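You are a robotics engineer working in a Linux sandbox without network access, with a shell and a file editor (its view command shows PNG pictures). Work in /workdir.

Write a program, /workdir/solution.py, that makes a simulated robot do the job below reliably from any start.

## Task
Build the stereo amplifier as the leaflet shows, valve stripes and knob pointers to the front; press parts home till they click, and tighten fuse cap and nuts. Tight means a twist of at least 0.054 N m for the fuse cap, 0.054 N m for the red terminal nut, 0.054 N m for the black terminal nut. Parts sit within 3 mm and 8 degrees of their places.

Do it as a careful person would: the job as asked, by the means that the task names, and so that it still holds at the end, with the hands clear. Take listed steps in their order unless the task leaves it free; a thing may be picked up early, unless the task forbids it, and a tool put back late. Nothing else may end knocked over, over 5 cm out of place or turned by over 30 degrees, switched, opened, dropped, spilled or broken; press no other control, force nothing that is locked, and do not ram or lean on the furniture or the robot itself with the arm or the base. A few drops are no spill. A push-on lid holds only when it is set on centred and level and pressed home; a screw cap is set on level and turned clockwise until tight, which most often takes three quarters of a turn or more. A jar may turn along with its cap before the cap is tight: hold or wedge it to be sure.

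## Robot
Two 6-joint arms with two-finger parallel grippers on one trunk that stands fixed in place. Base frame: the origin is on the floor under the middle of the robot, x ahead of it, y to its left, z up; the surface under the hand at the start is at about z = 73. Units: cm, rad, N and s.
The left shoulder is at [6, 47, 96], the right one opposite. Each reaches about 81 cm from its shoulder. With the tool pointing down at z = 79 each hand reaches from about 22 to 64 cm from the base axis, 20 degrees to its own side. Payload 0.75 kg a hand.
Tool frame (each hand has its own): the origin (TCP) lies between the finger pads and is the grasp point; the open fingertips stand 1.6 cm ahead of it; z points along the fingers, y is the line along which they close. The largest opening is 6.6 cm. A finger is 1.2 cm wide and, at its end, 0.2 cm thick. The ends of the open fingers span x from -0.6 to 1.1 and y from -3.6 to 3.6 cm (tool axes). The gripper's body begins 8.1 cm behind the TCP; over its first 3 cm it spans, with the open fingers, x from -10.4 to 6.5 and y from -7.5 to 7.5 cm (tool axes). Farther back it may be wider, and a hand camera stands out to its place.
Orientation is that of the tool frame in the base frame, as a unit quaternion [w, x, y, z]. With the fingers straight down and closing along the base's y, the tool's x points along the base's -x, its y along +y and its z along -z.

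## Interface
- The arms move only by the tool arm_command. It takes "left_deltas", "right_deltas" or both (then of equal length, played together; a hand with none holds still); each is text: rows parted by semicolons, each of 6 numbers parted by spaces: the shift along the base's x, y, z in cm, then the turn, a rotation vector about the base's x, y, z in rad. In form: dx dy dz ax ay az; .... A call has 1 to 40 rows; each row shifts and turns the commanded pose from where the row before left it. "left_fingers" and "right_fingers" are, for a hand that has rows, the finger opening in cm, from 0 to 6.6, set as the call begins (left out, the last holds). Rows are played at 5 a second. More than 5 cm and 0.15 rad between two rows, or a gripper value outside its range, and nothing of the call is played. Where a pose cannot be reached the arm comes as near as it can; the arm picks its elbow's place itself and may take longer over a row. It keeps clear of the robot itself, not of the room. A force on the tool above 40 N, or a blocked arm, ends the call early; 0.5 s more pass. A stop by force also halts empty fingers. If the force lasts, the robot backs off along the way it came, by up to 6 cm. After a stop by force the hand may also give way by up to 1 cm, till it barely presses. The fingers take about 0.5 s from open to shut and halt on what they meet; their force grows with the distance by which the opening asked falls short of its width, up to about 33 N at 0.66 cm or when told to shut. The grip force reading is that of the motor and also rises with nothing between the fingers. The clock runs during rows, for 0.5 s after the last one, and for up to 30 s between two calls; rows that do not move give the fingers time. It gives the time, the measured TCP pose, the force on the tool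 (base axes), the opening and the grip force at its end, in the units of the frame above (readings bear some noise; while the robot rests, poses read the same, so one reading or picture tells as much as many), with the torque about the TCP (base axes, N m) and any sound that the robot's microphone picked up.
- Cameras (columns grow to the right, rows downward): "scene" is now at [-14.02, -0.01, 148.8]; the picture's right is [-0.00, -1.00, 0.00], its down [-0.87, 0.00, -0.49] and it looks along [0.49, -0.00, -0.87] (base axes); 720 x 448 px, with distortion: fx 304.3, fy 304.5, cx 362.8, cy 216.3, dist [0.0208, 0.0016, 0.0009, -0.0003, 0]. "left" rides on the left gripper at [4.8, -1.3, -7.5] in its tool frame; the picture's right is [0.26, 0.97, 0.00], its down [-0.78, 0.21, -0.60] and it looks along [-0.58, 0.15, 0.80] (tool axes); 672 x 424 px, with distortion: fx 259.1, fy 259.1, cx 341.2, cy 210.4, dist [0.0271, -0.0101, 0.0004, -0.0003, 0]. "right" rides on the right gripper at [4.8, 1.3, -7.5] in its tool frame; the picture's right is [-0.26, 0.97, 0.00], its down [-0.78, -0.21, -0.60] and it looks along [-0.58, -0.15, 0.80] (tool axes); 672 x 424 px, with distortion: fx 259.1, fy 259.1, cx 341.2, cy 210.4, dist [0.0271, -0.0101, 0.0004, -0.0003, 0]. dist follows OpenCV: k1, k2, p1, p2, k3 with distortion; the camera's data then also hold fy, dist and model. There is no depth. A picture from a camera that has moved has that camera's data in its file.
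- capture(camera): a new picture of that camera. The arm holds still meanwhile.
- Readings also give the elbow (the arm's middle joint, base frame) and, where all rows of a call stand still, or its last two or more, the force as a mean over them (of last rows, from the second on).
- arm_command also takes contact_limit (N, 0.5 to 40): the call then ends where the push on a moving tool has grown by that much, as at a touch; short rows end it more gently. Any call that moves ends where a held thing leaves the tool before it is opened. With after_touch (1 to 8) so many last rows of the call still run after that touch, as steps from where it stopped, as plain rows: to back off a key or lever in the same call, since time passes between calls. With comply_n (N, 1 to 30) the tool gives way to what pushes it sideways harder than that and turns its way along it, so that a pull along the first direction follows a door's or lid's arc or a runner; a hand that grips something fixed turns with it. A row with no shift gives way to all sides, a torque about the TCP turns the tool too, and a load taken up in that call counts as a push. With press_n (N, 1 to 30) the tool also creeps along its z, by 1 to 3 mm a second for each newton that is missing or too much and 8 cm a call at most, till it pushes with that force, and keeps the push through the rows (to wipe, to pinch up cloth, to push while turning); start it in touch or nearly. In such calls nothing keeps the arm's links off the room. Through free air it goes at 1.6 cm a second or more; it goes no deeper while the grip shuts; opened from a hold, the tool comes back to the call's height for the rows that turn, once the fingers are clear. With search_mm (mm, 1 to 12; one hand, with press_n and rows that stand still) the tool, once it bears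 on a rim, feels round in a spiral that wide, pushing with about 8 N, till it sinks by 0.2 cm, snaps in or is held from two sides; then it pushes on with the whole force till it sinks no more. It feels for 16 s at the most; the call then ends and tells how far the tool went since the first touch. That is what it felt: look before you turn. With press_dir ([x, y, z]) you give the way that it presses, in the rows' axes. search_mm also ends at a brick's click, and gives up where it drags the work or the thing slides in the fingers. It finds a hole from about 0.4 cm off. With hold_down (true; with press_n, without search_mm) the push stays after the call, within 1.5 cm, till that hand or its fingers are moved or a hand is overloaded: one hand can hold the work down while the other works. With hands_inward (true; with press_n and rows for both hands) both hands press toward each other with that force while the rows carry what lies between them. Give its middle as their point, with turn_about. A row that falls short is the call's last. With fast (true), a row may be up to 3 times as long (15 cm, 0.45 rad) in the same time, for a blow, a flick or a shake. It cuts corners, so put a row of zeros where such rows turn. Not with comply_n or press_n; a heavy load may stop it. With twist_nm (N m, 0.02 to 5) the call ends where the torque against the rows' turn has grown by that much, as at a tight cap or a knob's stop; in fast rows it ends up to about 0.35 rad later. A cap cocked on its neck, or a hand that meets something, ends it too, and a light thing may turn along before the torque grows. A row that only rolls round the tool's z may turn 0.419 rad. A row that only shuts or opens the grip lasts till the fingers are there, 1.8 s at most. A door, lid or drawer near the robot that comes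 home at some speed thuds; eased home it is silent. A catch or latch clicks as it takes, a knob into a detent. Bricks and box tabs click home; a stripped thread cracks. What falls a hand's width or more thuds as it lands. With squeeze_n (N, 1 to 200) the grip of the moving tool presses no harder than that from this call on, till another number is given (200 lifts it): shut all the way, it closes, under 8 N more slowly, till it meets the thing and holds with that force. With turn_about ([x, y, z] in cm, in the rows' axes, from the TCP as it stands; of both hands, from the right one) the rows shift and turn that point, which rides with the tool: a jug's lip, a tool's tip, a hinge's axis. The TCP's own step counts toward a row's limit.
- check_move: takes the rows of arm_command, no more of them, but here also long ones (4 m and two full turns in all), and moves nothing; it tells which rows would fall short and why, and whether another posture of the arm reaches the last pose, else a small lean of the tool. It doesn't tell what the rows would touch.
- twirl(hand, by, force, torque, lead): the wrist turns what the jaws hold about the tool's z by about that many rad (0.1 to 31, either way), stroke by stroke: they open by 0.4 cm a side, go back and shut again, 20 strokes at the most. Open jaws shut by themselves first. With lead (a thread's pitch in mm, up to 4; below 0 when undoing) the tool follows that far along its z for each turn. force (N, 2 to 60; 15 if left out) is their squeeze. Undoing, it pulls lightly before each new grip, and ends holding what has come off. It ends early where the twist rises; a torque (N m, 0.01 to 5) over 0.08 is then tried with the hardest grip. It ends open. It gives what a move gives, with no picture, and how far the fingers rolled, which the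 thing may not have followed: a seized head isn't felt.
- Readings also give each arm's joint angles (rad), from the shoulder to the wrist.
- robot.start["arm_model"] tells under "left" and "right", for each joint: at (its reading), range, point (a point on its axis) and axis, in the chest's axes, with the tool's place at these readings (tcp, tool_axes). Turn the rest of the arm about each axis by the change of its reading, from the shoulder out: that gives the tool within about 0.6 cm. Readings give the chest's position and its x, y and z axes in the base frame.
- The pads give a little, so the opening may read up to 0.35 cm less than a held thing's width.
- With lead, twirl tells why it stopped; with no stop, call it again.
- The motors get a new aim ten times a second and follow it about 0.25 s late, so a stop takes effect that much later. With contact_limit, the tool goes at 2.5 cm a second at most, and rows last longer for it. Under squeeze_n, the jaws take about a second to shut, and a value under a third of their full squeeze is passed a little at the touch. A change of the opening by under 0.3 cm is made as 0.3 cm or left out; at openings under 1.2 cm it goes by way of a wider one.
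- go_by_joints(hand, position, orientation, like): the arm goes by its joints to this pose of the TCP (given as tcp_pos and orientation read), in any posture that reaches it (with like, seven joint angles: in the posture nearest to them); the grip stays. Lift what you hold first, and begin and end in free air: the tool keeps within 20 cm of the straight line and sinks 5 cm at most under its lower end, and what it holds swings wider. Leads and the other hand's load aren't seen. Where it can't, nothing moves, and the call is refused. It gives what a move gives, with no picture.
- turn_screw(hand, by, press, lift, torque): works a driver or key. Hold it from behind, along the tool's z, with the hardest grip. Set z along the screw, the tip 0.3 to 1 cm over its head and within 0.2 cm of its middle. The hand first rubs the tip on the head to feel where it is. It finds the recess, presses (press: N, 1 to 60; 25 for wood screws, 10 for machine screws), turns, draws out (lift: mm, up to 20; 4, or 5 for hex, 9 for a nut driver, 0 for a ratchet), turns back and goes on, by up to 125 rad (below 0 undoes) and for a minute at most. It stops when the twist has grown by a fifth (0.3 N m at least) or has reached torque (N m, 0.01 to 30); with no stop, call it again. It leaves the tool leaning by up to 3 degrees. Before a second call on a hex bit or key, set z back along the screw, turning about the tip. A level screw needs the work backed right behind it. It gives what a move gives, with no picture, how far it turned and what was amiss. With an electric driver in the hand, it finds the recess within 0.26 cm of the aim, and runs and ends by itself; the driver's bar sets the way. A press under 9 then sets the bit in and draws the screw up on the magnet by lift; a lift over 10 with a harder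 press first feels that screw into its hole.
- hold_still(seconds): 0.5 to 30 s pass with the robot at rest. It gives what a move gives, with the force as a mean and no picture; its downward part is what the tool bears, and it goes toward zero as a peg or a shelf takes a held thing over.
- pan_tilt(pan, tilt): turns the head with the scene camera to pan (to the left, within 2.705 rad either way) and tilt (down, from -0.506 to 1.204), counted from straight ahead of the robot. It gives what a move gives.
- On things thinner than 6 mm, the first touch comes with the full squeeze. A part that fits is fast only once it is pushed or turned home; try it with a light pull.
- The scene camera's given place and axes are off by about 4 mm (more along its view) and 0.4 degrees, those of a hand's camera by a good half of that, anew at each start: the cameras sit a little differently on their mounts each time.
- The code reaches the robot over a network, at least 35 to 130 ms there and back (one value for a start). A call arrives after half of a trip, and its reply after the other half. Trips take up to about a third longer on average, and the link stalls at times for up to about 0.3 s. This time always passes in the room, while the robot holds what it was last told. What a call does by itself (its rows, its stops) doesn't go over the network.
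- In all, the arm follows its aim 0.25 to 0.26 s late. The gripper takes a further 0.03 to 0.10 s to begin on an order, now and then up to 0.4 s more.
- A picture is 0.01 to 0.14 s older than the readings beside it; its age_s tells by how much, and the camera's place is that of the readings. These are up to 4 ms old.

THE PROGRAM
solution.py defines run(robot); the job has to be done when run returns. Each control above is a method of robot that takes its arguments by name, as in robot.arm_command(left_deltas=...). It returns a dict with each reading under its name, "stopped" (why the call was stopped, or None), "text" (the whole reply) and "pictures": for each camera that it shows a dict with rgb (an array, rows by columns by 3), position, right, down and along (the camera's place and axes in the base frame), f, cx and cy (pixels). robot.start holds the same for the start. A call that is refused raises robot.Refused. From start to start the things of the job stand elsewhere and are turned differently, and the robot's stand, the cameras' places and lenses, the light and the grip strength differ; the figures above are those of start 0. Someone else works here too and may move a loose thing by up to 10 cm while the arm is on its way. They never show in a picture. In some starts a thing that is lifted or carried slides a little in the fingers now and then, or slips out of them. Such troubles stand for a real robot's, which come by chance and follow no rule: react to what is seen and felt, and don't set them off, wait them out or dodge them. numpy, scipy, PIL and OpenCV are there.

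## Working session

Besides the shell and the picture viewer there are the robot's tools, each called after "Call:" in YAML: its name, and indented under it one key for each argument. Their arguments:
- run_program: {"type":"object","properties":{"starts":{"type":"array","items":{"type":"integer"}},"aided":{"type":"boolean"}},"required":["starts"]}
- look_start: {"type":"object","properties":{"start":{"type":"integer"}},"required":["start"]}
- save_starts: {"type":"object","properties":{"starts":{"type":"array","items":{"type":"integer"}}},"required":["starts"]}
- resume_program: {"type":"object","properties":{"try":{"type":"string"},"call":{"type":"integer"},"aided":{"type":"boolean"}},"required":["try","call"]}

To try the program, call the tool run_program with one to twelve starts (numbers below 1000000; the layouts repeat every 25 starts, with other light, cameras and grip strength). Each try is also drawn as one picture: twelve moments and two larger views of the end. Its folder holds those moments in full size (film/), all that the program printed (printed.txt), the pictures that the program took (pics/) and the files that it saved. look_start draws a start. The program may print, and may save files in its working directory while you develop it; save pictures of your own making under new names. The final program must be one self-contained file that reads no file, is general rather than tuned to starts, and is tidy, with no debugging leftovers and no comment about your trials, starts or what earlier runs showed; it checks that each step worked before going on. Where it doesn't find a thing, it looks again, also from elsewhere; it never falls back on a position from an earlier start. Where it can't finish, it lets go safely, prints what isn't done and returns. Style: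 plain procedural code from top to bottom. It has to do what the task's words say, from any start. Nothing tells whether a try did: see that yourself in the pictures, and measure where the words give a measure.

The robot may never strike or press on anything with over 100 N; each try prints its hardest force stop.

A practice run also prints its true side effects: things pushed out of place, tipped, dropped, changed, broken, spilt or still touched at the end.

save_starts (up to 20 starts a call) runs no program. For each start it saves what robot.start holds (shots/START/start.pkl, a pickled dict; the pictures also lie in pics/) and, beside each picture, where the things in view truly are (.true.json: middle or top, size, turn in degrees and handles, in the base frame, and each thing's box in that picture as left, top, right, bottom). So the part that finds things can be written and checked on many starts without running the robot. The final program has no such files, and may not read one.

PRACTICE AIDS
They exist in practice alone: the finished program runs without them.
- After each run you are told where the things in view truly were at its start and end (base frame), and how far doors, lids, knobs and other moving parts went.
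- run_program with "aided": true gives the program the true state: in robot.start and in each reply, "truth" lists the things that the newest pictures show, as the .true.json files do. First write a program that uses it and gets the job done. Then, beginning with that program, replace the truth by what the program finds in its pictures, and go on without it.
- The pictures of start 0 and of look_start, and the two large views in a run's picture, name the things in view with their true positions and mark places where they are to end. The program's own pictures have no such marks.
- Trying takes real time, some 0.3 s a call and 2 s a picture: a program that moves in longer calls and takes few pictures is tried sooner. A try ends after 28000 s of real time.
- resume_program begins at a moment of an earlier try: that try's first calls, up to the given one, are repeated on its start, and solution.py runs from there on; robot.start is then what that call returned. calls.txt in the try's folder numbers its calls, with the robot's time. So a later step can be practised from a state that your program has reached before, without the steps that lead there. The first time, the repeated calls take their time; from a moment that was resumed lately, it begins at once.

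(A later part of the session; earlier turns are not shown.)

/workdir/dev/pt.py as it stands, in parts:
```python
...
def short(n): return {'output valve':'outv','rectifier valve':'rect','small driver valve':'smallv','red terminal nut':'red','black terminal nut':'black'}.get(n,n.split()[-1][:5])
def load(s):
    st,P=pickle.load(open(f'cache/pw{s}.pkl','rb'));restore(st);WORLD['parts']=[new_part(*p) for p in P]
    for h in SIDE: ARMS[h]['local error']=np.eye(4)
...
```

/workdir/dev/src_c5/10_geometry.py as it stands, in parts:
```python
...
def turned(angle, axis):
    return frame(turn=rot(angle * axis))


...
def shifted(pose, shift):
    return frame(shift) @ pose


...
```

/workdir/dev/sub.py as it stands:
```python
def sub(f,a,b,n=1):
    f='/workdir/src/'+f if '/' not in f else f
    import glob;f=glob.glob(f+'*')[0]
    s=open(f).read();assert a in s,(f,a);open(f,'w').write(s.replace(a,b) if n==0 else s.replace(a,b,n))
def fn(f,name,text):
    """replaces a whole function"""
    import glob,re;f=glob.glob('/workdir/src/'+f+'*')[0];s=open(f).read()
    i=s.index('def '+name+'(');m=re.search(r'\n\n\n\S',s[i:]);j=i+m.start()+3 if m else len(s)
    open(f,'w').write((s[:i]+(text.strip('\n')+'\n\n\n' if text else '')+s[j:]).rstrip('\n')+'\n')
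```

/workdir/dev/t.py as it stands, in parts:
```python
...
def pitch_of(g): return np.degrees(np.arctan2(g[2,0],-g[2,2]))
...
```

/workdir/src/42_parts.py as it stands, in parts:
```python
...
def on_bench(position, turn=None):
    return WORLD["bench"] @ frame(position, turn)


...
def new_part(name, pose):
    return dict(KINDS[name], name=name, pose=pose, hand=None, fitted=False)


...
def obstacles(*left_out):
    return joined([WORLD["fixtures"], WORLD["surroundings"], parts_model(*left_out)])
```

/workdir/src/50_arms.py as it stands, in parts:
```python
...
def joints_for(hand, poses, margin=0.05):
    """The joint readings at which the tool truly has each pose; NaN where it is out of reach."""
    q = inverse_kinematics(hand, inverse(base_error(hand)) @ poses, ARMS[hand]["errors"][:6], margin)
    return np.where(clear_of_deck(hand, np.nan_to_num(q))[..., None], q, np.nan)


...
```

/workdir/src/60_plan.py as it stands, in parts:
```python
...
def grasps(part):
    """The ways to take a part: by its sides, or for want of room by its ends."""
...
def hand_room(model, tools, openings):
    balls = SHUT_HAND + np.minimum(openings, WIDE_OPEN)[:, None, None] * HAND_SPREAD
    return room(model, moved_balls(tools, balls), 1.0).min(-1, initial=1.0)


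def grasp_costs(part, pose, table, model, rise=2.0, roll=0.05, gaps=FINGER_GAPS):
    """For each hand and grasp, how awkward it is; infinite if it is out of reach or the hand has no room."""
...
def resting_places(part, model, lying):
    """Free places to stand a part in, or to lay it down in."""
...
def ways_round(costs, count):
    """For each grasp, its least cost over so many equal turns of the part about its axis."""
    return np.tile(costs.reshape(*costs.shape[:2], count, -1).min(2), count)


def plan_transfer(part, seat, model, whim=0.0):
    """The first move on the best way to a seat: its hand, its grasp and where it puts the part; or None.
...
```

```bash
cd /workdir/dev && python3 - <<'E'
from sub import *
fn('60_','plan_transfer','''def plan_transfer(part, seat, model, whim=0.0):
    """The first move on the best way to a seat: its hand, its grasp and where it puts the part; or None.
    Without a seat, the part is just moved aside. Some whim varies the choice after a failure."""
    table, count = grasps(part), part["symmetry"]
    here = grasp_costs(part, part["pose"], table, model, roll=0.55)
    if np.isinf(here.min()):
        return None
    here += WORLD["dice"].uniform(0, whim, here.shape[:2])[..., None]
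    direct = [] if seat is None else [(seat, grasp_costs(part, seat, table, model, part["rise"] + 1.5))]
    onward = ways_round(direct[0][1], count) if direct else np.zeros_like(here)
    usual = (table["cost"] == 0) | (here.min((0, 2)) < here.min() + 0.7)
    usual |= bool(direct) & (onward.min((0, 2)) < onward.min() + 0.7)
    at_rest = dict(table, cost=np.where(usual, table["cost"], np.inf))
    options, rests = direct, []
    for lying in (False, True):
        best = min([(here + ways_round(costs, count)).min() for _, costs in options], default=np.inf)
        if best < here.min() + onward.min() + TRANSFER_COST + (2 * lying if count == 2 else 6 * lying):
            break
        for pose in resting_places(part, model if direct else obstacles(), lying):
            costs = grasp_costs(part, pose, at_rest, model, gaps=FINGER_GAPS[:1]) + 0.5 * lying
            rests += [(pose @ turned(SPINS[k], Z), np.roll(costs, -k, 2))
                      for k in range(0, len(SPINS) // count, 6 if count == 2 else 2)]
        for _ in range(2):
            options = direct + [(pose, costs + TRANSFER_COST + (costs + onward).min()) for pose, costs in rests]
            onward = ways_round(np.min([onward] + [costs for _, costs in options], 0), count)
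    totals = [(here + ways_round(costs, count)).min() for _, costs in options]
    if np.isinf(min(totals, default=np.inf)):
        return None
    place, costs = options[np.argmin(totals)]
    k, row, spin = np.unravel_index(np.argmin(here + ways_round(costs, count)), here.shape)
    turns = np.arange(0, len(SPINS), len(SPINS) // count)
    turn = turns[np.argmin(costs[k, row, (spin + turns) % len(SPINS)])]
    return {"hand": list(SIDE)[k], "grasp": table["tool"][row, spin], "width": table["width"][row],
            "place": place @ turned(SPINS[turn], Z), "last": place is seat, "cost": min(totals)}
''')
E
cat > sc.py <<'E'
from pt import *
for s in (0,4,1,7,11,12,17):
    load(s);WORLD['parts']=[];o=[]
    for name,seat in STEPS:
        p=new_part(name,on_bench(seat));T=grasps(p);c=grasp_costs(p,p['pose'],T,obstacles(),p['rise']+1.5);k,r,sp=np.unravel_index(c.argmin(),c.shape)
        o.append('%s %.1f %s%.0f'%(short(name)[:4],c.min(),'LR'[k],pitch_of(T['tool'][r,sp])))
        if 'capac' in name and s not in (0,4):
            tools=(p['pose']@T['tool'][:104]).reshape(-1,4,4);h='right' if seat[1]<0 else 'left';q=joints_for(h,shifted(tools,2.6*Z),0.0);ok=np.isfinite(q[:,0])&(tools[:,2,2]<-.3)
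            sp=hand_room(obstacles(),tools[ok],np.full(ok.sum(),3.52));b=np.argsort(-sp)[:3];o.append(str([(round(sp[i],2).item(),round(q[ok][i,2],2).item(),int(np.degrees(PITCHES[np.nonzero(ok)[0][i]//24%26]))) for i in b]))
        WORLD['parts'].append(p)
    print(s,' | '.join(o))
E
python3 sc.py
```

```text
0 fuse 0.2 L0 | cap 0.2 L0 | jewe 0.6 R0 | red 0.2 L0 | blac 0.2 L15 | knob 0.4 L-15 | knob 0.2 L0 | tran 0.7 R-25 | tran 0.2 L0 | capa 0.7 L-25 | capa 0.3 L0 | smal 0.2 L0 | smal 0.3 L-15 | shie 0.1 L0 | shie 0.3 L-15 | outv 0.4 R-15 | rect 0.2 L-15 | outv 0.1 L0
4 fuse 0.6 L-25 | cap 0.6 L-25 | jewe 0.6 R0 | red 0.4 L-15 | blac 0.2 L0 | knob 0.4 R0 | knob 0.4 L-15 | tran 0.7 R-25 | tran 0.7 L-25 | capa 1.8 R-25 | capa 2.2 L-25 | smal 0.5 L-15 | smal 0.5 R-15 | shie 0.5 L-25 | shie 0.5 R-15 | outv 0.4 R-15 | rect 0.8 R-25 | outv 0.4 L-15
1 fuse 0.8 R-25 | cap 0.8 R-25 | jewe 0.7 R-15 | red 0.4 L-15 | blac 0.4 L-15 | knob 0.4 R-15 | knob 0.4 L-15 | tran 1.0 R-35 | tran 1.1 L-35 | capa 4.3 R-35 | [(0.42, 0.7, -35), (0.41, 0.62, -25), (0.38, 0.74, -35)] | capa 4.7 L-35 | [(0.2, 0.81, -35), (0.2, 0.78, -35), (0.14, 0.89, -35)] | smal 0.7 L-25 | smal 0.7 R-25 | shie 0.7 L-25 | shie 0.6 R-25 | outv 0.6 R-25 | rect 1.1 R-35 | outv 0.6 L-25
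7 fuse 0.8 L-25 | cap 0.8 L-25 | jewe 0.7 R-15 | red 0.4 L-15 | blac 0.4 L0 | knob 0.4 R-15 | knob 0.4 L-15 | tran 1.1 R-35 | tran 1.0 L-35 | capa 4.6 R-35 | [(0.38, 0.62, -35), (0.2, 0.84, -35), (0.2, 0.81, -35)] | capa 4.4 L-35 | [(0.42, 0.66, -35), (0.38, 0.7, -35), (0.2, 0.9, -35)] | smal 0.7 L-25 | smal 0.7 R-25 | shie 0.6 L-25 | shie 0.7 R-25 | outv 0.6 R-25 | rect 1.1 L-35 | outv 0.6 L-25
11 fuse 0.8 R-25 | cap 0.8 R-25 | jewe 0.7 R-15 | red 0.5 L-15 | blac 0.4 L-15 | knob 0.4 R-15 | knob 0.4 L-15 | tran 1.0 R-35 | tran 1.1 L-35 | capa 4.4 R-35 | [(0.42, 0.64, -35), (0.38, 0.69, -35), (0.2, 0.88, -35)] | capa 4.5 L-35 | [(0.42, 0.62, -35), (0.38, 0.66, -35), (0.2, 0.87, -35)] | smal 0.7 L-25 | smal 0.7 R-25 | shie 0.7 L-25 | shie 0.7 R-25 | outv 0.6 R-25 | rect 1.1 R-35 | outv 0.6 L-25
12 fuse 0.8 R-25 | cap 0.8 R-25 | jewe 0.7 R-15 | red 0.5 L-15 | blac 0.4 L-15 | knob 0.4 R-15 | knob 0.4 L-15 | tran 1.1 R-35 | tran 1.1 L-35 | capa 4.5 R-35 | [(0.42, 0.61, -35), (0.38, 0.66, -35), (0.2, 0.86, -35)] | capa 4.9 L-35 | [(0.2, 0.79, -35), (0.2, 0.75, -35), (0.14, 0.86, -35)] | smal 0.7 L-25 | smal 0.7 R-25 | shie 0.7 L-25 | shie 0.7 R-25 | outv 0.6 R-25 | rect 1.1 R-35 | outv 0.6 L-25
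17 fuse 0.8 R-25 | cap 0.8 R-25 | jewe 0.7 R-15 | red 0.5 L-15 | blac 0.4 L-15 | knob 0.4 R-15 | knob 0.5 L-15 | tran 1.1 R-35 | tran 1.1 L-35 | capa 4.4 R-35 | [(0.42, 0.66, -35), (0.38, 0.69, -35), (0.2, 0.88, -35)] | capa 4.7 L-35 | [(0.38, 0.6, -35), (0.2, 0.82, -35), (0.2, 0.8, -35)] | smal 0.7 L-25 | smal 0.7 R-25 | shie 0.7 L-25 | shie 0.7 R-25 | outv 0.6 R-25 | rect 1.1 R-35 | outv 0.6 L-25
```

```bash
cd /workdir && wc -l src/*.py && ls dev && cat src/0*.py src/10*.py
```

```text
    7 src/00_head.py
  109 src/10_geometry.py
   60 src/20_camera.py
  237 src/30_solids.py
   61 src/40_bench.py
  124 src/42_parts.py
   46 src/45_gripper.py
  204 src/50_arms.py
  138 src/52_paths.py
  224 src/55_locate.py
  114 src/56_fit.py
   21 src/57_survey.py
  147 src/58_find.py
  135 src/60_plan.py
   70 src/62_inspect.py
  167 src/65_handle.py
   34 src/67_screw.py
 1898 total
D.pkl
L.py
P.pkl
__pycache__
arm.py
arm2.py
arm3.py
arm4.py
att.py
ba.py
cache
ch.py
cl.py
close.py
crops.py
crops2.py
dims.py
e.py
fd.py
ft.py
hf.py
hist.py
kin0.py
kin1.py
kin2.py
main14.py
main16.py
main19.py
old.py
out012.txt
p.sh
pl.py
plant.py
pt.py
pw.py
realign.py
s.sh
sc.py
show.py
src_c5
sub.py
sv.py
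t.py
tr.py
vf.py
x.py
import itertools
import math

import cv2
import numpy as np
from scipy import ndimage
from scipy.spatial.transform import Rotation
# ---------------------------------------------------------------------------
# Frames and arm kinematics. A pose is a 4 x 4 matrix; lengths are in cm.
# ---------------------------------------------------------------------------

X, Y, Z = np.eye(3)
SIDE = {"left": 1, "right": -1}
OTHER = {"left": "right", "right": "left"}
UPPER_ARM = np.array([5.955, 0.0, 30.0])
FOREARM = 30.0
WRIST_TO_TCP = 20.0
FLANGE_TO_TOOL = np.array([[0.0, 0, 1], [0, 1, 0], [-1, 0, 0]])
DOWN = np.diag([-1.0, 1, -1])
SPINS = np.radians(np.arange(0, 360, 15))
JOINT_LOW = np.array([-3.05, -1.81, 0.6, -3.05, 0.2, -3.05])
JOINT_HIGH = np.array([3.05, 1.22, 3.10, 3.05, 2.19, 3.05])


def unit(v):
    return v / (np.linalg.norm(v, axis=-1, keepdims=True) + 1e-12)


def wrap(angle):
    return (angle + np.pi) % (2 * np.pi) - np.pi


def rot(vector):
    return cv2.Rodrigues(np.asarray(vector, float))[0]


def rotvec(matrix):
    return Rotation.from_matrix(matrix[:3, :3]).as_rotvec()


def frame(position=(0, 0, 0), turn=None):
    pose = np.eye(4)
    pose[:3, 3] = position
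    if turn is not None:
        pose[:3, :3] = turn
    return pose


def turned(angle, axis):
    return frame(turn=rot(angle * axis))


def inverse(pose):
    return frame(-pose[:3, :3].T @ pose[:3, 3], pose[:3, :3].T)


def apply(pose, points):
    return np.asarray(points) @ pose[:3, :3].T + pose[:3, 3]


def shifted(pose, shift):
    return frame(shift) @ pose


def nudged(pose, step):
    """The pose shifted by step[:3] and turned about its own origin by step[3:]."""
    return frame(pose[:3, 3] + step[:3], rot(step[3:]) @ pose[:3, :3])


def difference(goal, pose):
    """The step that nudges pose to goal."""
    return np.r_[goal[:3, 3] - pose[:3, 3], rotvec(goal[:3, :3] @ pose[:3, :3].T)]


def shoulder(hand):
    return np.array([6.0, 47.0 * SIDE[hand], 96.0])


def arm_chain(hand, q):
    """Tool pose, and a point and the direction of each joint's axis."""
    side = SIDE[hand]
    upper = rot(-side * q[0] * Z) @ rot(q[1] * Y)
    lower = upper @ rot((q[2] - np.pi / 2) * Y)
    rolled = lower @ rot(-side * q[3] * X)
    flange = rolled @ rot(q[4] * Y) @ rot(-side * q[5] * X)
    base = shoulder(hand)
    elbow = base + upper @ UPPER_ARM
    wrist = elbow + FOREARM * lower[:, 0]
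    tool = frame(wrist + WRIST_TO_TCP * flange[:, 0], flange @ FLANGE_TO_TOOL)
    points = np.array([base, base, elbow, wrist, wrist, wrist])
    axes = np.array([-side * Z, upper[:, 1], upper[:, 1], -side * lower[:, 0],
                     rolled[:, 1], -side * flange[:, 0]])
    return tool, points, axes


def tool_pose(hand, q):
    return arm_chain(hand, q)[0]


def inverse_kinematics(hand, poses, offsets, margin):
    """For each pose, the joint angles less their offsets; NaN where they are not well inside their ranges."""
    side, upper = SIDE[hand], math.hypot(*UPPER_ARM)
    x, y, z = np.moveaxis(poses[..., :3, 3] - WRIST_TO_TCP * poses[..., :3, 2] - shoulder(hand), -1, 0)
    out, heading = np.hypot(x, y), np.arctan2(y, x)
    reach = np.hypot(out, z)
    lift = np.arctan2(z, out) + np.arccos(
        np.clip((upper ** 2 + reach ** 2 - FOREARM ** 2) / (2 * upper * reach), -1, 1))
    dip = np.arctan2(upper * np.sin(lift) - z, out - upper * np.cos(lift))
    lean = math.atan2(UPPER_ARM[2], UPPER_ARM[0]) - lift
    a, b, c = np.moveaxis(poses[..., :3, :3] @ FLANGE_TO_TOOL.T, (-2, -1), (0, 1))
    a, b = np.cos(heading) * a + np.sin(heading) * b, np.cos(heading) * b - np.sin(heading) * a
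    a, c = np.cos(dip) * a - np.sin(dip) * c, np.cos(dip) * c + np.sin(dip) * a
    q = np.stack([-side * heading, lean, dip - lean + np.pi / 2, -side * np.arctan2(b[0], -c[0]),
                  np.arccos(np.clip(a[0], -1, 1)), -side * np.arctan2(a[1], a[2])], -1) - offsets
    fine = np.all((q > JOINT_LOW + margin) & (q < JOINT_HIGH - margin), -1) & (reach > 19) & (out > 14)
    return np.where(fine[..., None], q, np.nan)
```

```bash
cd /workdir/dev && (timeout 570 python3 pt.py 0 1 2 3 4 5 6 7 8 9 > /tmp/pt_a.txt 2>&1 &) ; timeout 570 python3 pt.py 10 11 12 13 14 15 16 17 18 19 > /tmp/pt_b.txt 2>&1; grep -c . /tmp/pt_a.txt /tmp/pt_b.txt; grep -n NONE /tmp/pt_a.txt /tmp/pt_b.txt | head -30; cat pt.py
```

```text
/tmp/pt_a.txt:10
/tmp/pt_b.txt:10
/tmp/pt_a.txt:9:8 48.0 7s 20 trans:NONE[16. 36.]
"""the planner on the cached layouts"""
import os;os.environ['OMP_NUM_THREADS']='1';os.environ['OPENBLAS_NUM_THREADS']='1'
from t import *
def short(n): return {'output valve':'outv','rectifier valve':'rect','small driver valve':'smallv','red terminal nut':'red','black terminal nut':'black'}.get(n,n.split()[-1][:5])
def load(s):
    st,P=pickle.load(open(f'cache/pw{s}.pkl','rb'));restore(st);WORLD['parts']=[new_part(*p) for p in P]
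    for h in SIDE: ARMS[h]['local error']=np.eye(4)
if __name__=='__main__':
  for s in map(int,sys.argv[1:]):
    load(s);o=[];t=time.time();n=0
    for name,seat in STEPS:
        c=[(plan_transfer(p,on_bench(seat),obstacles(p)),p) for p in sorted(WORLD['parts'],key=lambda p:np.linalg.norm(middle_of(p)-on_bench(seat)[:3,3])) if p['name']==name and not p['fitted']][:1 if 'transf' in name else 2]
        if not c: continue
        pl,p=min(c,key=lambda a:a[0]['cost'] if a[0] else 1e9);cost=pl['cost'] if pl else 99;w=short(name)+(':%.0f'%cost if pl else ':NONE%s%s'%(apply(inverse(WORLD['bench']),middle_of(p))[:2].round(),'(alone ok)' if plan_transfer(p,on_bench(seat),obstacles(*[q for q in WORLD['parts'] if not q['fitted']])) else ''))
        for i in range(5):
            if not pl: break
            n+=1;w+=' %s%s'%(pl['hand'][0].upper(),'%.0f'%pitch_of(pl['grasp']) if pl['width']==2*p['radius'] else 'end');p['pose']=pl['place']
            if pl['last']: break
            pl=plan_transfer(p,on_bench(seat),obstacles(p))
            if not pl: w+=' LOST';cost=99
        p.update(pose=on_bench(seat),fitted=True)
        if cost>11: o.append(w)
    print(s,stand(s)[0].round(),'%.0fs'%(time.time()-t),n,' | '.join(o),flush=True)
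```

```bash
cd /workdir && cat /tmp/pt_a.txt /tmp/pt_b.txt; cat src/20*.py src/30*.py
```

```text
0 38.0 16s 25 smallv:20 Rend R-53 R-15 | shiel:13 R90 R-53
1 53.0 8s 22 capac:13 L-45 R-35 | capac:13 L-68 L-35
2 48.0 14s 23 
3 38.0 14s 24 capac:11 L-90 L53 L15
4 48.0 11s 24 black:14 R135 R-68 | capac:11 R90 R25
5 38.0 8s 22 
6 38.0 14s 23 capac:13 L-90 L53 L15 | capac:18 Lend L-45
7 53.0 9s 22 capac:13 L68 R-35 | capac:13 L-90 L-35
8 48.0 7s 20 trans:NONE[16. 36.]
9 48.0 11s 21 smallv:17 Rend R-45
10 38.0 19s 26 capac:11 L-90 L53 L15 | capac:12 L-115 L53 L15
11 53.0 11s 21 black:15 R135 L68 | capac:12 R-45 | capac:13 L-68 L-35 | shiel:13 R-90 R-53
12 53.0 11s 22 trans:11 L-90 L-53
13 48.0 10s 23 black:14 R135 L60 | capac:12 L-90 L-45 R-25
14 38.0 15s 25 capac:11 L-90 L53 L15
15 38.0 10s 24 
16 38.0 12s 24 capac:13 L60 L15 | capac:12 L90 L53 L15
17 53.0 6s 19 
18 38.0 10s 22 
19 48.0 8s 21 
# ---------------------------------------------------------------------------
# Cameras. A view is a dict with an undistorted image, its lens and its pose.
# ---------------------------------------------------------------------------

def stated_camera_pose(picture):
    u, _, v = np.linalg.svd(np.column_stack([picture[k] for k in ("right", "down", "along")]))
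    return frame(picture["position"], u @ v)


def make_view(picture):
    lens = np.array([[picture["f"], 0, picture["cx"] - 0.5],
                     [0, picture.get("fy", picture["f"]), picture["cy"] - 0.5], [0, 0, 1.0]])
    rgb = np.asarray(picture["rgb"], np.float32)
    size = rgb.shape[1::-1]
    map_x, map_y = cv2.initUndistortRectifyMap(
        lens, np.asarray(picture.get("dist", np.zeros(5)), float), None, lens, size, cv2.CV_32FC1)
    image = cv2.remap(rgb, map_x, map_y, cv2.INTER_CUBIC, borderMode=cv2.BORDER_REPLICATE)
    return {"image": image.clip(0, 255), "f": lens.diagonal()[:2], "centre": lens[:2, 2],
            "size": np.array(size), "pose": stated_camera_pose(picture),
            "robot depth": np.full(image.shape[:2], 1e4, np.float32)}


def project(view, points):
    """Pixels of points; those behind the camera land far outside the picture."""
    local = (np.asarray(points) - view["pose"][:3, 3]) @ view["pose"][:3, :3]
    depth = local[..., 2:]
    pixels = local[..., :2] / np.maximum(depth, 0.3) * view["f"] + view["centre"]
    return np.where(depth > 0.3, pixels, -1e4)


def rays(view, pixels):
    flat = (np.asarray(pixels, float) - view["centre"]) / view["f"]
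    return np.concatenate([flat, np.ones_like(flat[..., :1])], -1) @ view["pose"][:3, :3].T


def on_level(view, pixels, height):
    """Where the lines of sight through pixels meet a level plane."""
    ways, eye = rays(view, pixels), view["pose"][:3, 3]
    return eye + ways * (height - eye[2]) / np.minimum(ways[..., 2:], -1e-3)


def sample(image, pixels):
    """Image values at a list or a grid of pixels."""
    grid = np.asarray(pixels, np.float32)
    if grid.size == 0:
        return np.zeros(grid.shape[:-1] + image.shape[2:], image.dtype)
    values = cv2.remap(image, grid.reshape(len(grid), -1, 2), None, cv2.INTER_LINEAR,
                       borderMode=cv2.BORDER_REPLICATE)
    return values.reshape(grid.shape[:-1] + image.shape[2:])


def depth_of(view, points):
    return (points - view["pose"][:3, 3]) @ view["pose"][:3, 2]


def in_sight(view, pixels, depth=1e3):
    """Which pixels lie in the picture and are not, at the given depth, behind the robot."""
    inside = np.all((pixels >= 3) & (pixels <= view["size"] - 4), -1)
    index = np.rint(pixels).astype(int) * inside[..., None]
    return inside & (view["robot depth"][index[..., 1], index[..., 0]] > depth)
# ---------------------------------------------------------------------------
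# Models made of boxes, cylinders, cones and balls: ray casting, outlines, distances.
# ---------------------------------------------------------------------------

BOX, CYLINDER, BALL = 0, 1, 2
SHINY, GLASS = (-1, -1, -1), (-2, -2, -2)


def solid(form, centre, half, colour, fillet=0.0, weight=1.0, taper=0.0):
    """A model of one solid; weight says how far its edges are to be trusted in pictures."""
    return {"form": np.array([form]), "centre": np.array([centre], float), "turn": np.eye(3)[None],
            "half": np.array([half], float), "colour": np.array([colour], float),
            "fillet": np.array([fillet], float), "weight": np.array([weight], float),
            "taper": np.array([taper], float)}


def box(x, y, low, high, depth, width, colour, **more):
    return solid(BOX, (x, y, (low + high) / 2), (depth / 2, width / 2, (high - low) / 2), colour, **more)


def cylinder(x, y, low, high, radius, colour, **more):
    return solid(CYLINDER, (x, y, (low + high) / 2), (radius, radius, (high - low) / 2), colour, **more)


def lathed(profile, colour, **more):
    """A round body on the z axis, from the heights and radii of its profile."""
    return joined([cylinder(0, 0, low, high, (r + s) / 2, colour, taper=(s - r) / (s + r), **more)
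                   for (low, r), (high, s) in zip(profile, profile[1:])])


def joined(models):
    return {key: np.concatenate([m[key] for m in models]) for key in models[0]}


def chosen(table, which):
    return {key: value[which] for key, value in table.items()}


def placed(model, pose):
    return dict(model, centre=apply(pose, model["centre"]), turn=pose[:3, :3] @ model["turn"])


def widest(model):
    return model["half"] * (1 + np.outer(np.abs(model["taper"]), (1, 1, 0)))


def height_span(model):
    """The heights of a model's lowest and highest points."""
    along = np.abs(model["turn"][:, 2]) * model["half"]
    reach = np.where(model["form"] == BOX, along.sum(1), np.hypot(*along.T[:2]) + along[:, 2])
    return np.min(model["centre"][:, 2] - reach), np.max(model["centre"][:, 2] + reach)


def room(model, balls, enough):
    """How far balls (x, y, z, radius) are from a model; distances beyond enough are not told apart."""
    points, radius = balls[..., :3].reshape(-1, 3), balls[..., 3].ravel()
    low, high = points.T - radius - enough, points.T + radius + enough
    spread = np.einsum("nij,nj->ni", np.abs(model["turn"]), widest(model))
    start, end = model["centre"] - spread, model["centre"] + spread
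    least = np.full(len(points), float(enough))
    for i in np.nonzero(np.all((end > low.min(1, initial=1e4)) & (start < high.max(1, initial=-1e4)), 1)
                        & (model["half"][:, 2] > 0.08))[0]:
        near = np.nonzero((low[2] < end[i, 2]) & (low[1] < end[i, 1]) & (high[1] > start[i, 1])
                          & (low[0] < end[i, 0]) & (high[0] > start[i, 0]))[0]
        local, half = (points[near] - model["centre"][i]) @ model["turn"][i], model["half"][i]
        beyond = np.abs(local) - half
        if model["form"][i] == CYLINDER:
            girth = half[0] * (1 + model["taper"][i] * (local[:, 2] / half[2]).clip(-1, 1))
            beyond = np.column_stack([np.hypot(*local.T[:2]) - girth, beyond[:, 2]])
        elif model["form"][i] == BALL:
            beyond = np.linalg.norm(local, axis=1, keepdims=True) - half[0]
        distance = np.linalg.norm(beyond.clip(0), axis=1) + beyond.max(1).clip(None, 0)
        least[near] = np.minimum(least[near], distance - radius[near])
    return least.reshape(balls.shape[:-1])


def cast(model, eye, ways):
    """For rays from the eye: the first solid hit (-1 for none), how far it is, and its normal."""
    ways = unit(ways)
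    offset = model["centre"] - eye
    near = np.sum(offset ** 2, 1) - np.sum(widest(model) ** 2, 1)
    ray, index = np.nonzero(ways @ offset.T > np.where(near > 0, np.sqrt(np.abs(near)), -np.inf))
    form, half, taper = model["form"][index], model["half"][index], model["taper"][index]
    start = np.einsum("nij,ni->nj", model["turn"], -offset)[index] / half
    way = np.einsum("nij,ni->nj", model["turn"][index], ways[ray]) / half + 1e-12
    curved = np.column_stack([form != BOX, form != BOX, form == BALL])
    girth, growth = 1 + taper * start[:, 2], taper * way[:, 2]
    a = np.sum(way * way * curved, 1) - growth ** 2 + 1e-18
    b = np.sum(start * way * curved, 1) - girth * growth
    root = np.sqrt(np.maximum(b * b - a * (np.sum(start * start * curved, 1) - girth ** 2), 0))
    walls = np.sign(way) * (1 + curved)
    enters = np.column_stack([(-walls - start) / way, np.where((a > 0) | (growth > 0), (-b - root) / a, -1e9)])
    leave = np.minimum(((walls - start) / way).min(1), np.where((a > 0) | (growth < 0), (root - b) / a, 1e9))
    enter = enters.max(1)
    hits = np.nonzero((enter < leave) & (enter > 0))[0]
    hits = hits[np.argsort(enter[hits])]
    hits = hits[np.unique(ray[hits], return_index=True)[1]]
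    face = enters[hits].argmax(1)[:, None]
    outward = (start[hits] + way[hits] * enter[hits, None]) * curved[hits]
    outward[:, 2] -= (taper * (girth + growth * enter))[hits]
    local = np.where(face == 3, outward, -walls[hits] * (face == np.arange(3))) / half[hits]
    first, depth, normal = np.full(len(ways), -1), np.full(len(ways), 1e4), np.zeros_like(ways)
    first[ray[hits]], depth[ray[hits]] = index[hits], enter[hits]
    normal[ray[hits]] = unit(np.einsum("nij,nj->ni", model["turn"][index[hits]], local))
    return first, depth, normal


def shaded(model, first, normal):
    """Expected colours at ray hits; negative where the colour can't be foreseen."""
    colour = np.where(first[:, None] < 0, -1.0, model["colour"][first])
    return colour * (0.55 + 0.45 * normal[:, 2:].clip(0, 1))


def solid_edges(form, half, taper, eye, spacing):
    """Points and tangents along the edges of a solid, in its frame scaled to size 1."""
    def steps(length, least=1):
        count = int(min(max(length / spacing, least), 70))
        return (np.arange(count)[:, None] + 0.5) / count

    pieces = []
    if form == BOX:
        for k in range(3):
            along, u, v = np.roll(np.eye(3), -k, 0)
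            line = (2 * steps(2 * half[k]) - 1) * along * 0.92
            if half[k] > 0.05:
                pieces += [(line + i * u + j * v, along) for i in (-1, 1) for j in (-1, 1)]
    else:
        angle = 2 * np.pi * steps(2 * np.pi * half[0], 8)
        ring = np.cos(angle) * X + np.sin(angle) * Y
        around = np.cos(angle) * Y - np.sin(angle) * X
        far = math.hypot(*eye[:2])
        pieces += [(ring * (1 + taper) + Z, around), (ring * (1 - taper) - Z, around)]
        girth = 1 + taper * eye[2]
        for sign in (-1, 1) if far > 1.01 * abs(girth) and half[2] > 0.05 else ():
            bearing = math.atan2(eye[1], eye[0]) + sign * math.acos(girth / far)
            side = math.cos(bearing) * X + math.sin(bearing) * Y
            along = Z + taper * side
            pieces.append((side + (2 * steps(2 * half[2]) - 1) * along * 0.92, along))
    points = np.vstack([p for p, _ in pieces])
    tangents = np.vstack([np.broadcast_to(t, p.shape) for p, t in pieces])
    keep = (points[:, 2] > -0.99) | (half[2] > 0.02)
    return points[keep], tangents[keep]


def pointing(way):
    """A turn that takes the z axis to the given direction, or one for each of several."""
    way = unit(way)
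    across = unit(np.cross(np.where(np.abs(way[..., 1:2]) < 0.9, Y, X), way))
    return np.stack([across, np.cross(way, across), way], -1)


def outline(view, model, others=None, gap=4.0):
    """The edge points of a model that a view shows, with the colours on both their sides."""
    eye = view["pose"][:3, 3]
    away = np.linalg.norm(model["centre"] - eye, axis=1)
    ahead = (model["centre"] - eye) @ view["pose"][:3, 2] + np.linalg.norm(model["half"], axis=1)
    points, tangents, index = [np.zeros((0, 3))], [np.zeros((0, 3))], [np.zeros(0, int)]
    for i in np.nonzero((model["weight"] > 0) & (ahead > 0.5 * away))[0]:
        centre, turn, half = model["centre"][i], model["turn"][i], model["half"][i]
        p, t = solid_edges(model["form"][i], half, model["taper"][i], (eye - centre) @ turn / half,
                           gap * away[i] / view["f"][0])
        points.append(centre + (p * half) @ turn.T)
        tangents.append(unit((t * half) @ turn.T))
        index.append(np.full(len(p), i))
    edges = {"point": np.vstack(points), "tangent": np.vstack(tangents), "solid": np.concatenate(index)}
    edges = chosen(edges, in_sight(view, project(view, edges["point"]), depth_of(view, edges["point"])))
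    pixels = project(view, edges["point"])
    edges["normal"] = unit(project(view, edges["point"] + 0.01 * edges["tangent"]) - pixels)[:, ::-1] * (1, -1)
    scene = model if others is None else joined([model, others])
    probes = np.vstack([pixels + k * edges["normal"] for k in (-0.6, 0.6, -2.2, 2.2)])
    first, depth, normal = cast(scene, eye, rays(view, probes))
    colour = shaded(scene, first, normal).reshape(4, -1, 3)
    first, depth, normal = first.reshape(4, -1), depth.reshape(4, -1), normal.reshape(4, -1, 3)
    own = first[:2] == edges["solid"]
    crease = np.sum(normal[0] * normal[1], 1) < 0.5
    reach = np.linalg.norm(edges["point"] - eye, axis=1)
    plain = np.all(colour[:2, :, 0] >= 0, 0)
    edges["contrast"] = (colour[1] - colour[0]) * plain[:, None]
    crowded = np.linalg.norm(colour[2:] - colour[:2], axis=2).max(0) > 12
    edges["weight"] = model["weight"][edges["solid"]] * np.where(crowded, 0.25, 1.0)
    fillet = model["fillet"][edges["solid"]]
    inward = unit(np.cross(edges["tangent"], edges["point"] - eye))
    inward *= np.sign(np.sum(inward * (model["centre"][edges["solid"]] - edges["point"]), 1))[:, None]
    local = np.abs(np.einsum("nij,ni->nj", model["turn"][edges["solid"]], inward))
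    cut = np.where(model["form"][edges["solid"]] == BOX, local.sum(1), np.hypot(*local.T[:2]) + local[:, 2]) - 1
    edges["point"] = edges["point"] + inward * (fillet * cut)[:, None]
    alike = np.all(scene["colour"][first[0]] == scene["colour"][first[1]], 1) & (np.abs(depth[0] - depth[1]) < 0.3)
    shown = own.any(0) & (~alike | (crease & (fillet == 0))) & (depth[:2].min(0) > 0.975 * reach - 0.1)
    return chosen(edges, shown & (~plain | (np.linalg.norm(edges["contrast"], axis=1) > 15)))


def edge_strength(view, edges, offsets):
    """How strongly the picture changes as expected, at offsets across each edge point."""
    normal = edges["normal"][:, None]
    line = project(view, edges["point"])[:, None] + offsets[:, None] * normal
    along = normal[..., ::-1] * (1, -1)
    change = sum(sample(view["image"], line + k * along + 0.7 * normal)
                 - sample(view["image"], line + k * along - 0.7 * normal) for k in (-1, 0, 1)) / 3
    expected = unit(edges["contrast"])[:, None]
    size = np.linalg.norm(change, axis=2)
    agreeing = np.sum(change * expected, 2).clip(0) ** 2 / (size + 1e-6)
    strength = np.where(np.any(expected != 0, 2), agreeing, size)
    return strength * in_sight(view, line, depth_of(view, edges["point"])[:, None])


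def find_edges(view, edges, span):
    """Adds to each edge point the pixel where the picture has that edge; drops the faint ones."""
    offsets = np.linspace(-span, span, 2 * int(min(2 * span, 16)) + 1)
    strength = edge_strength(view, edges, offsets)
    inner = strength[:, 1:-1]
    peaks = inner * (inner >= strength[:, :-2]) * (inner > strength[:, 2:])
    peaks *= (strength[:, :-2] > 0) & (strength[:, 2:] > 0)
    best = np.argmax(peaks * (1 - 0.6 * (offsets[1:-1] / span) ** 2), 1)
    rows = np.arange(len(best))
    before, peak, after = strength[rows, best], peaks[rows, best], strength[rows, best + 2]
    fine = (0.5 * (after - before) / np.maximum(2 * peak - before - after, 1e-6)).clip(-0.5, 0.5)
    shift = offsets[best + 1] + fine * (offsets[1] - offsets[0])
    found = dict(edges, pixel=project(view, edges["point"]) + shift[:, None] * edges["normal"],
                 weight=edges["weight"] * peak ** 2 / (peak ** 2 + 15 ** 2))
    return chosen(found, peak > 5)


def edge_slopes(view, edges):
    """How far each edge moves across itself, in pixels, as its point is shifted."""
    turn, eye = view["pose"][:3, :3], view["pose"][:3, 3]
    local = (edges["point"] - eye) @ turn
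    across = edges["normal"] * view["f"] / local[:, 2:]
    return np.column_stack([across, -np.sum(across * local[:, :2], 1) / local[:, 2]]) @ turn.T


def edge_errors(view, edges):
    """Misses across the found edges in pixels, and how moving each point would close them."""
    return np.sum((edges["pixel"] - project(view, edges["point"])) * edges["normal"], 1), edge_slopes(view, edges)


def trust(miss, scale):
    return 1 / (1 + (miss / scale) ** 2) ** 2
```

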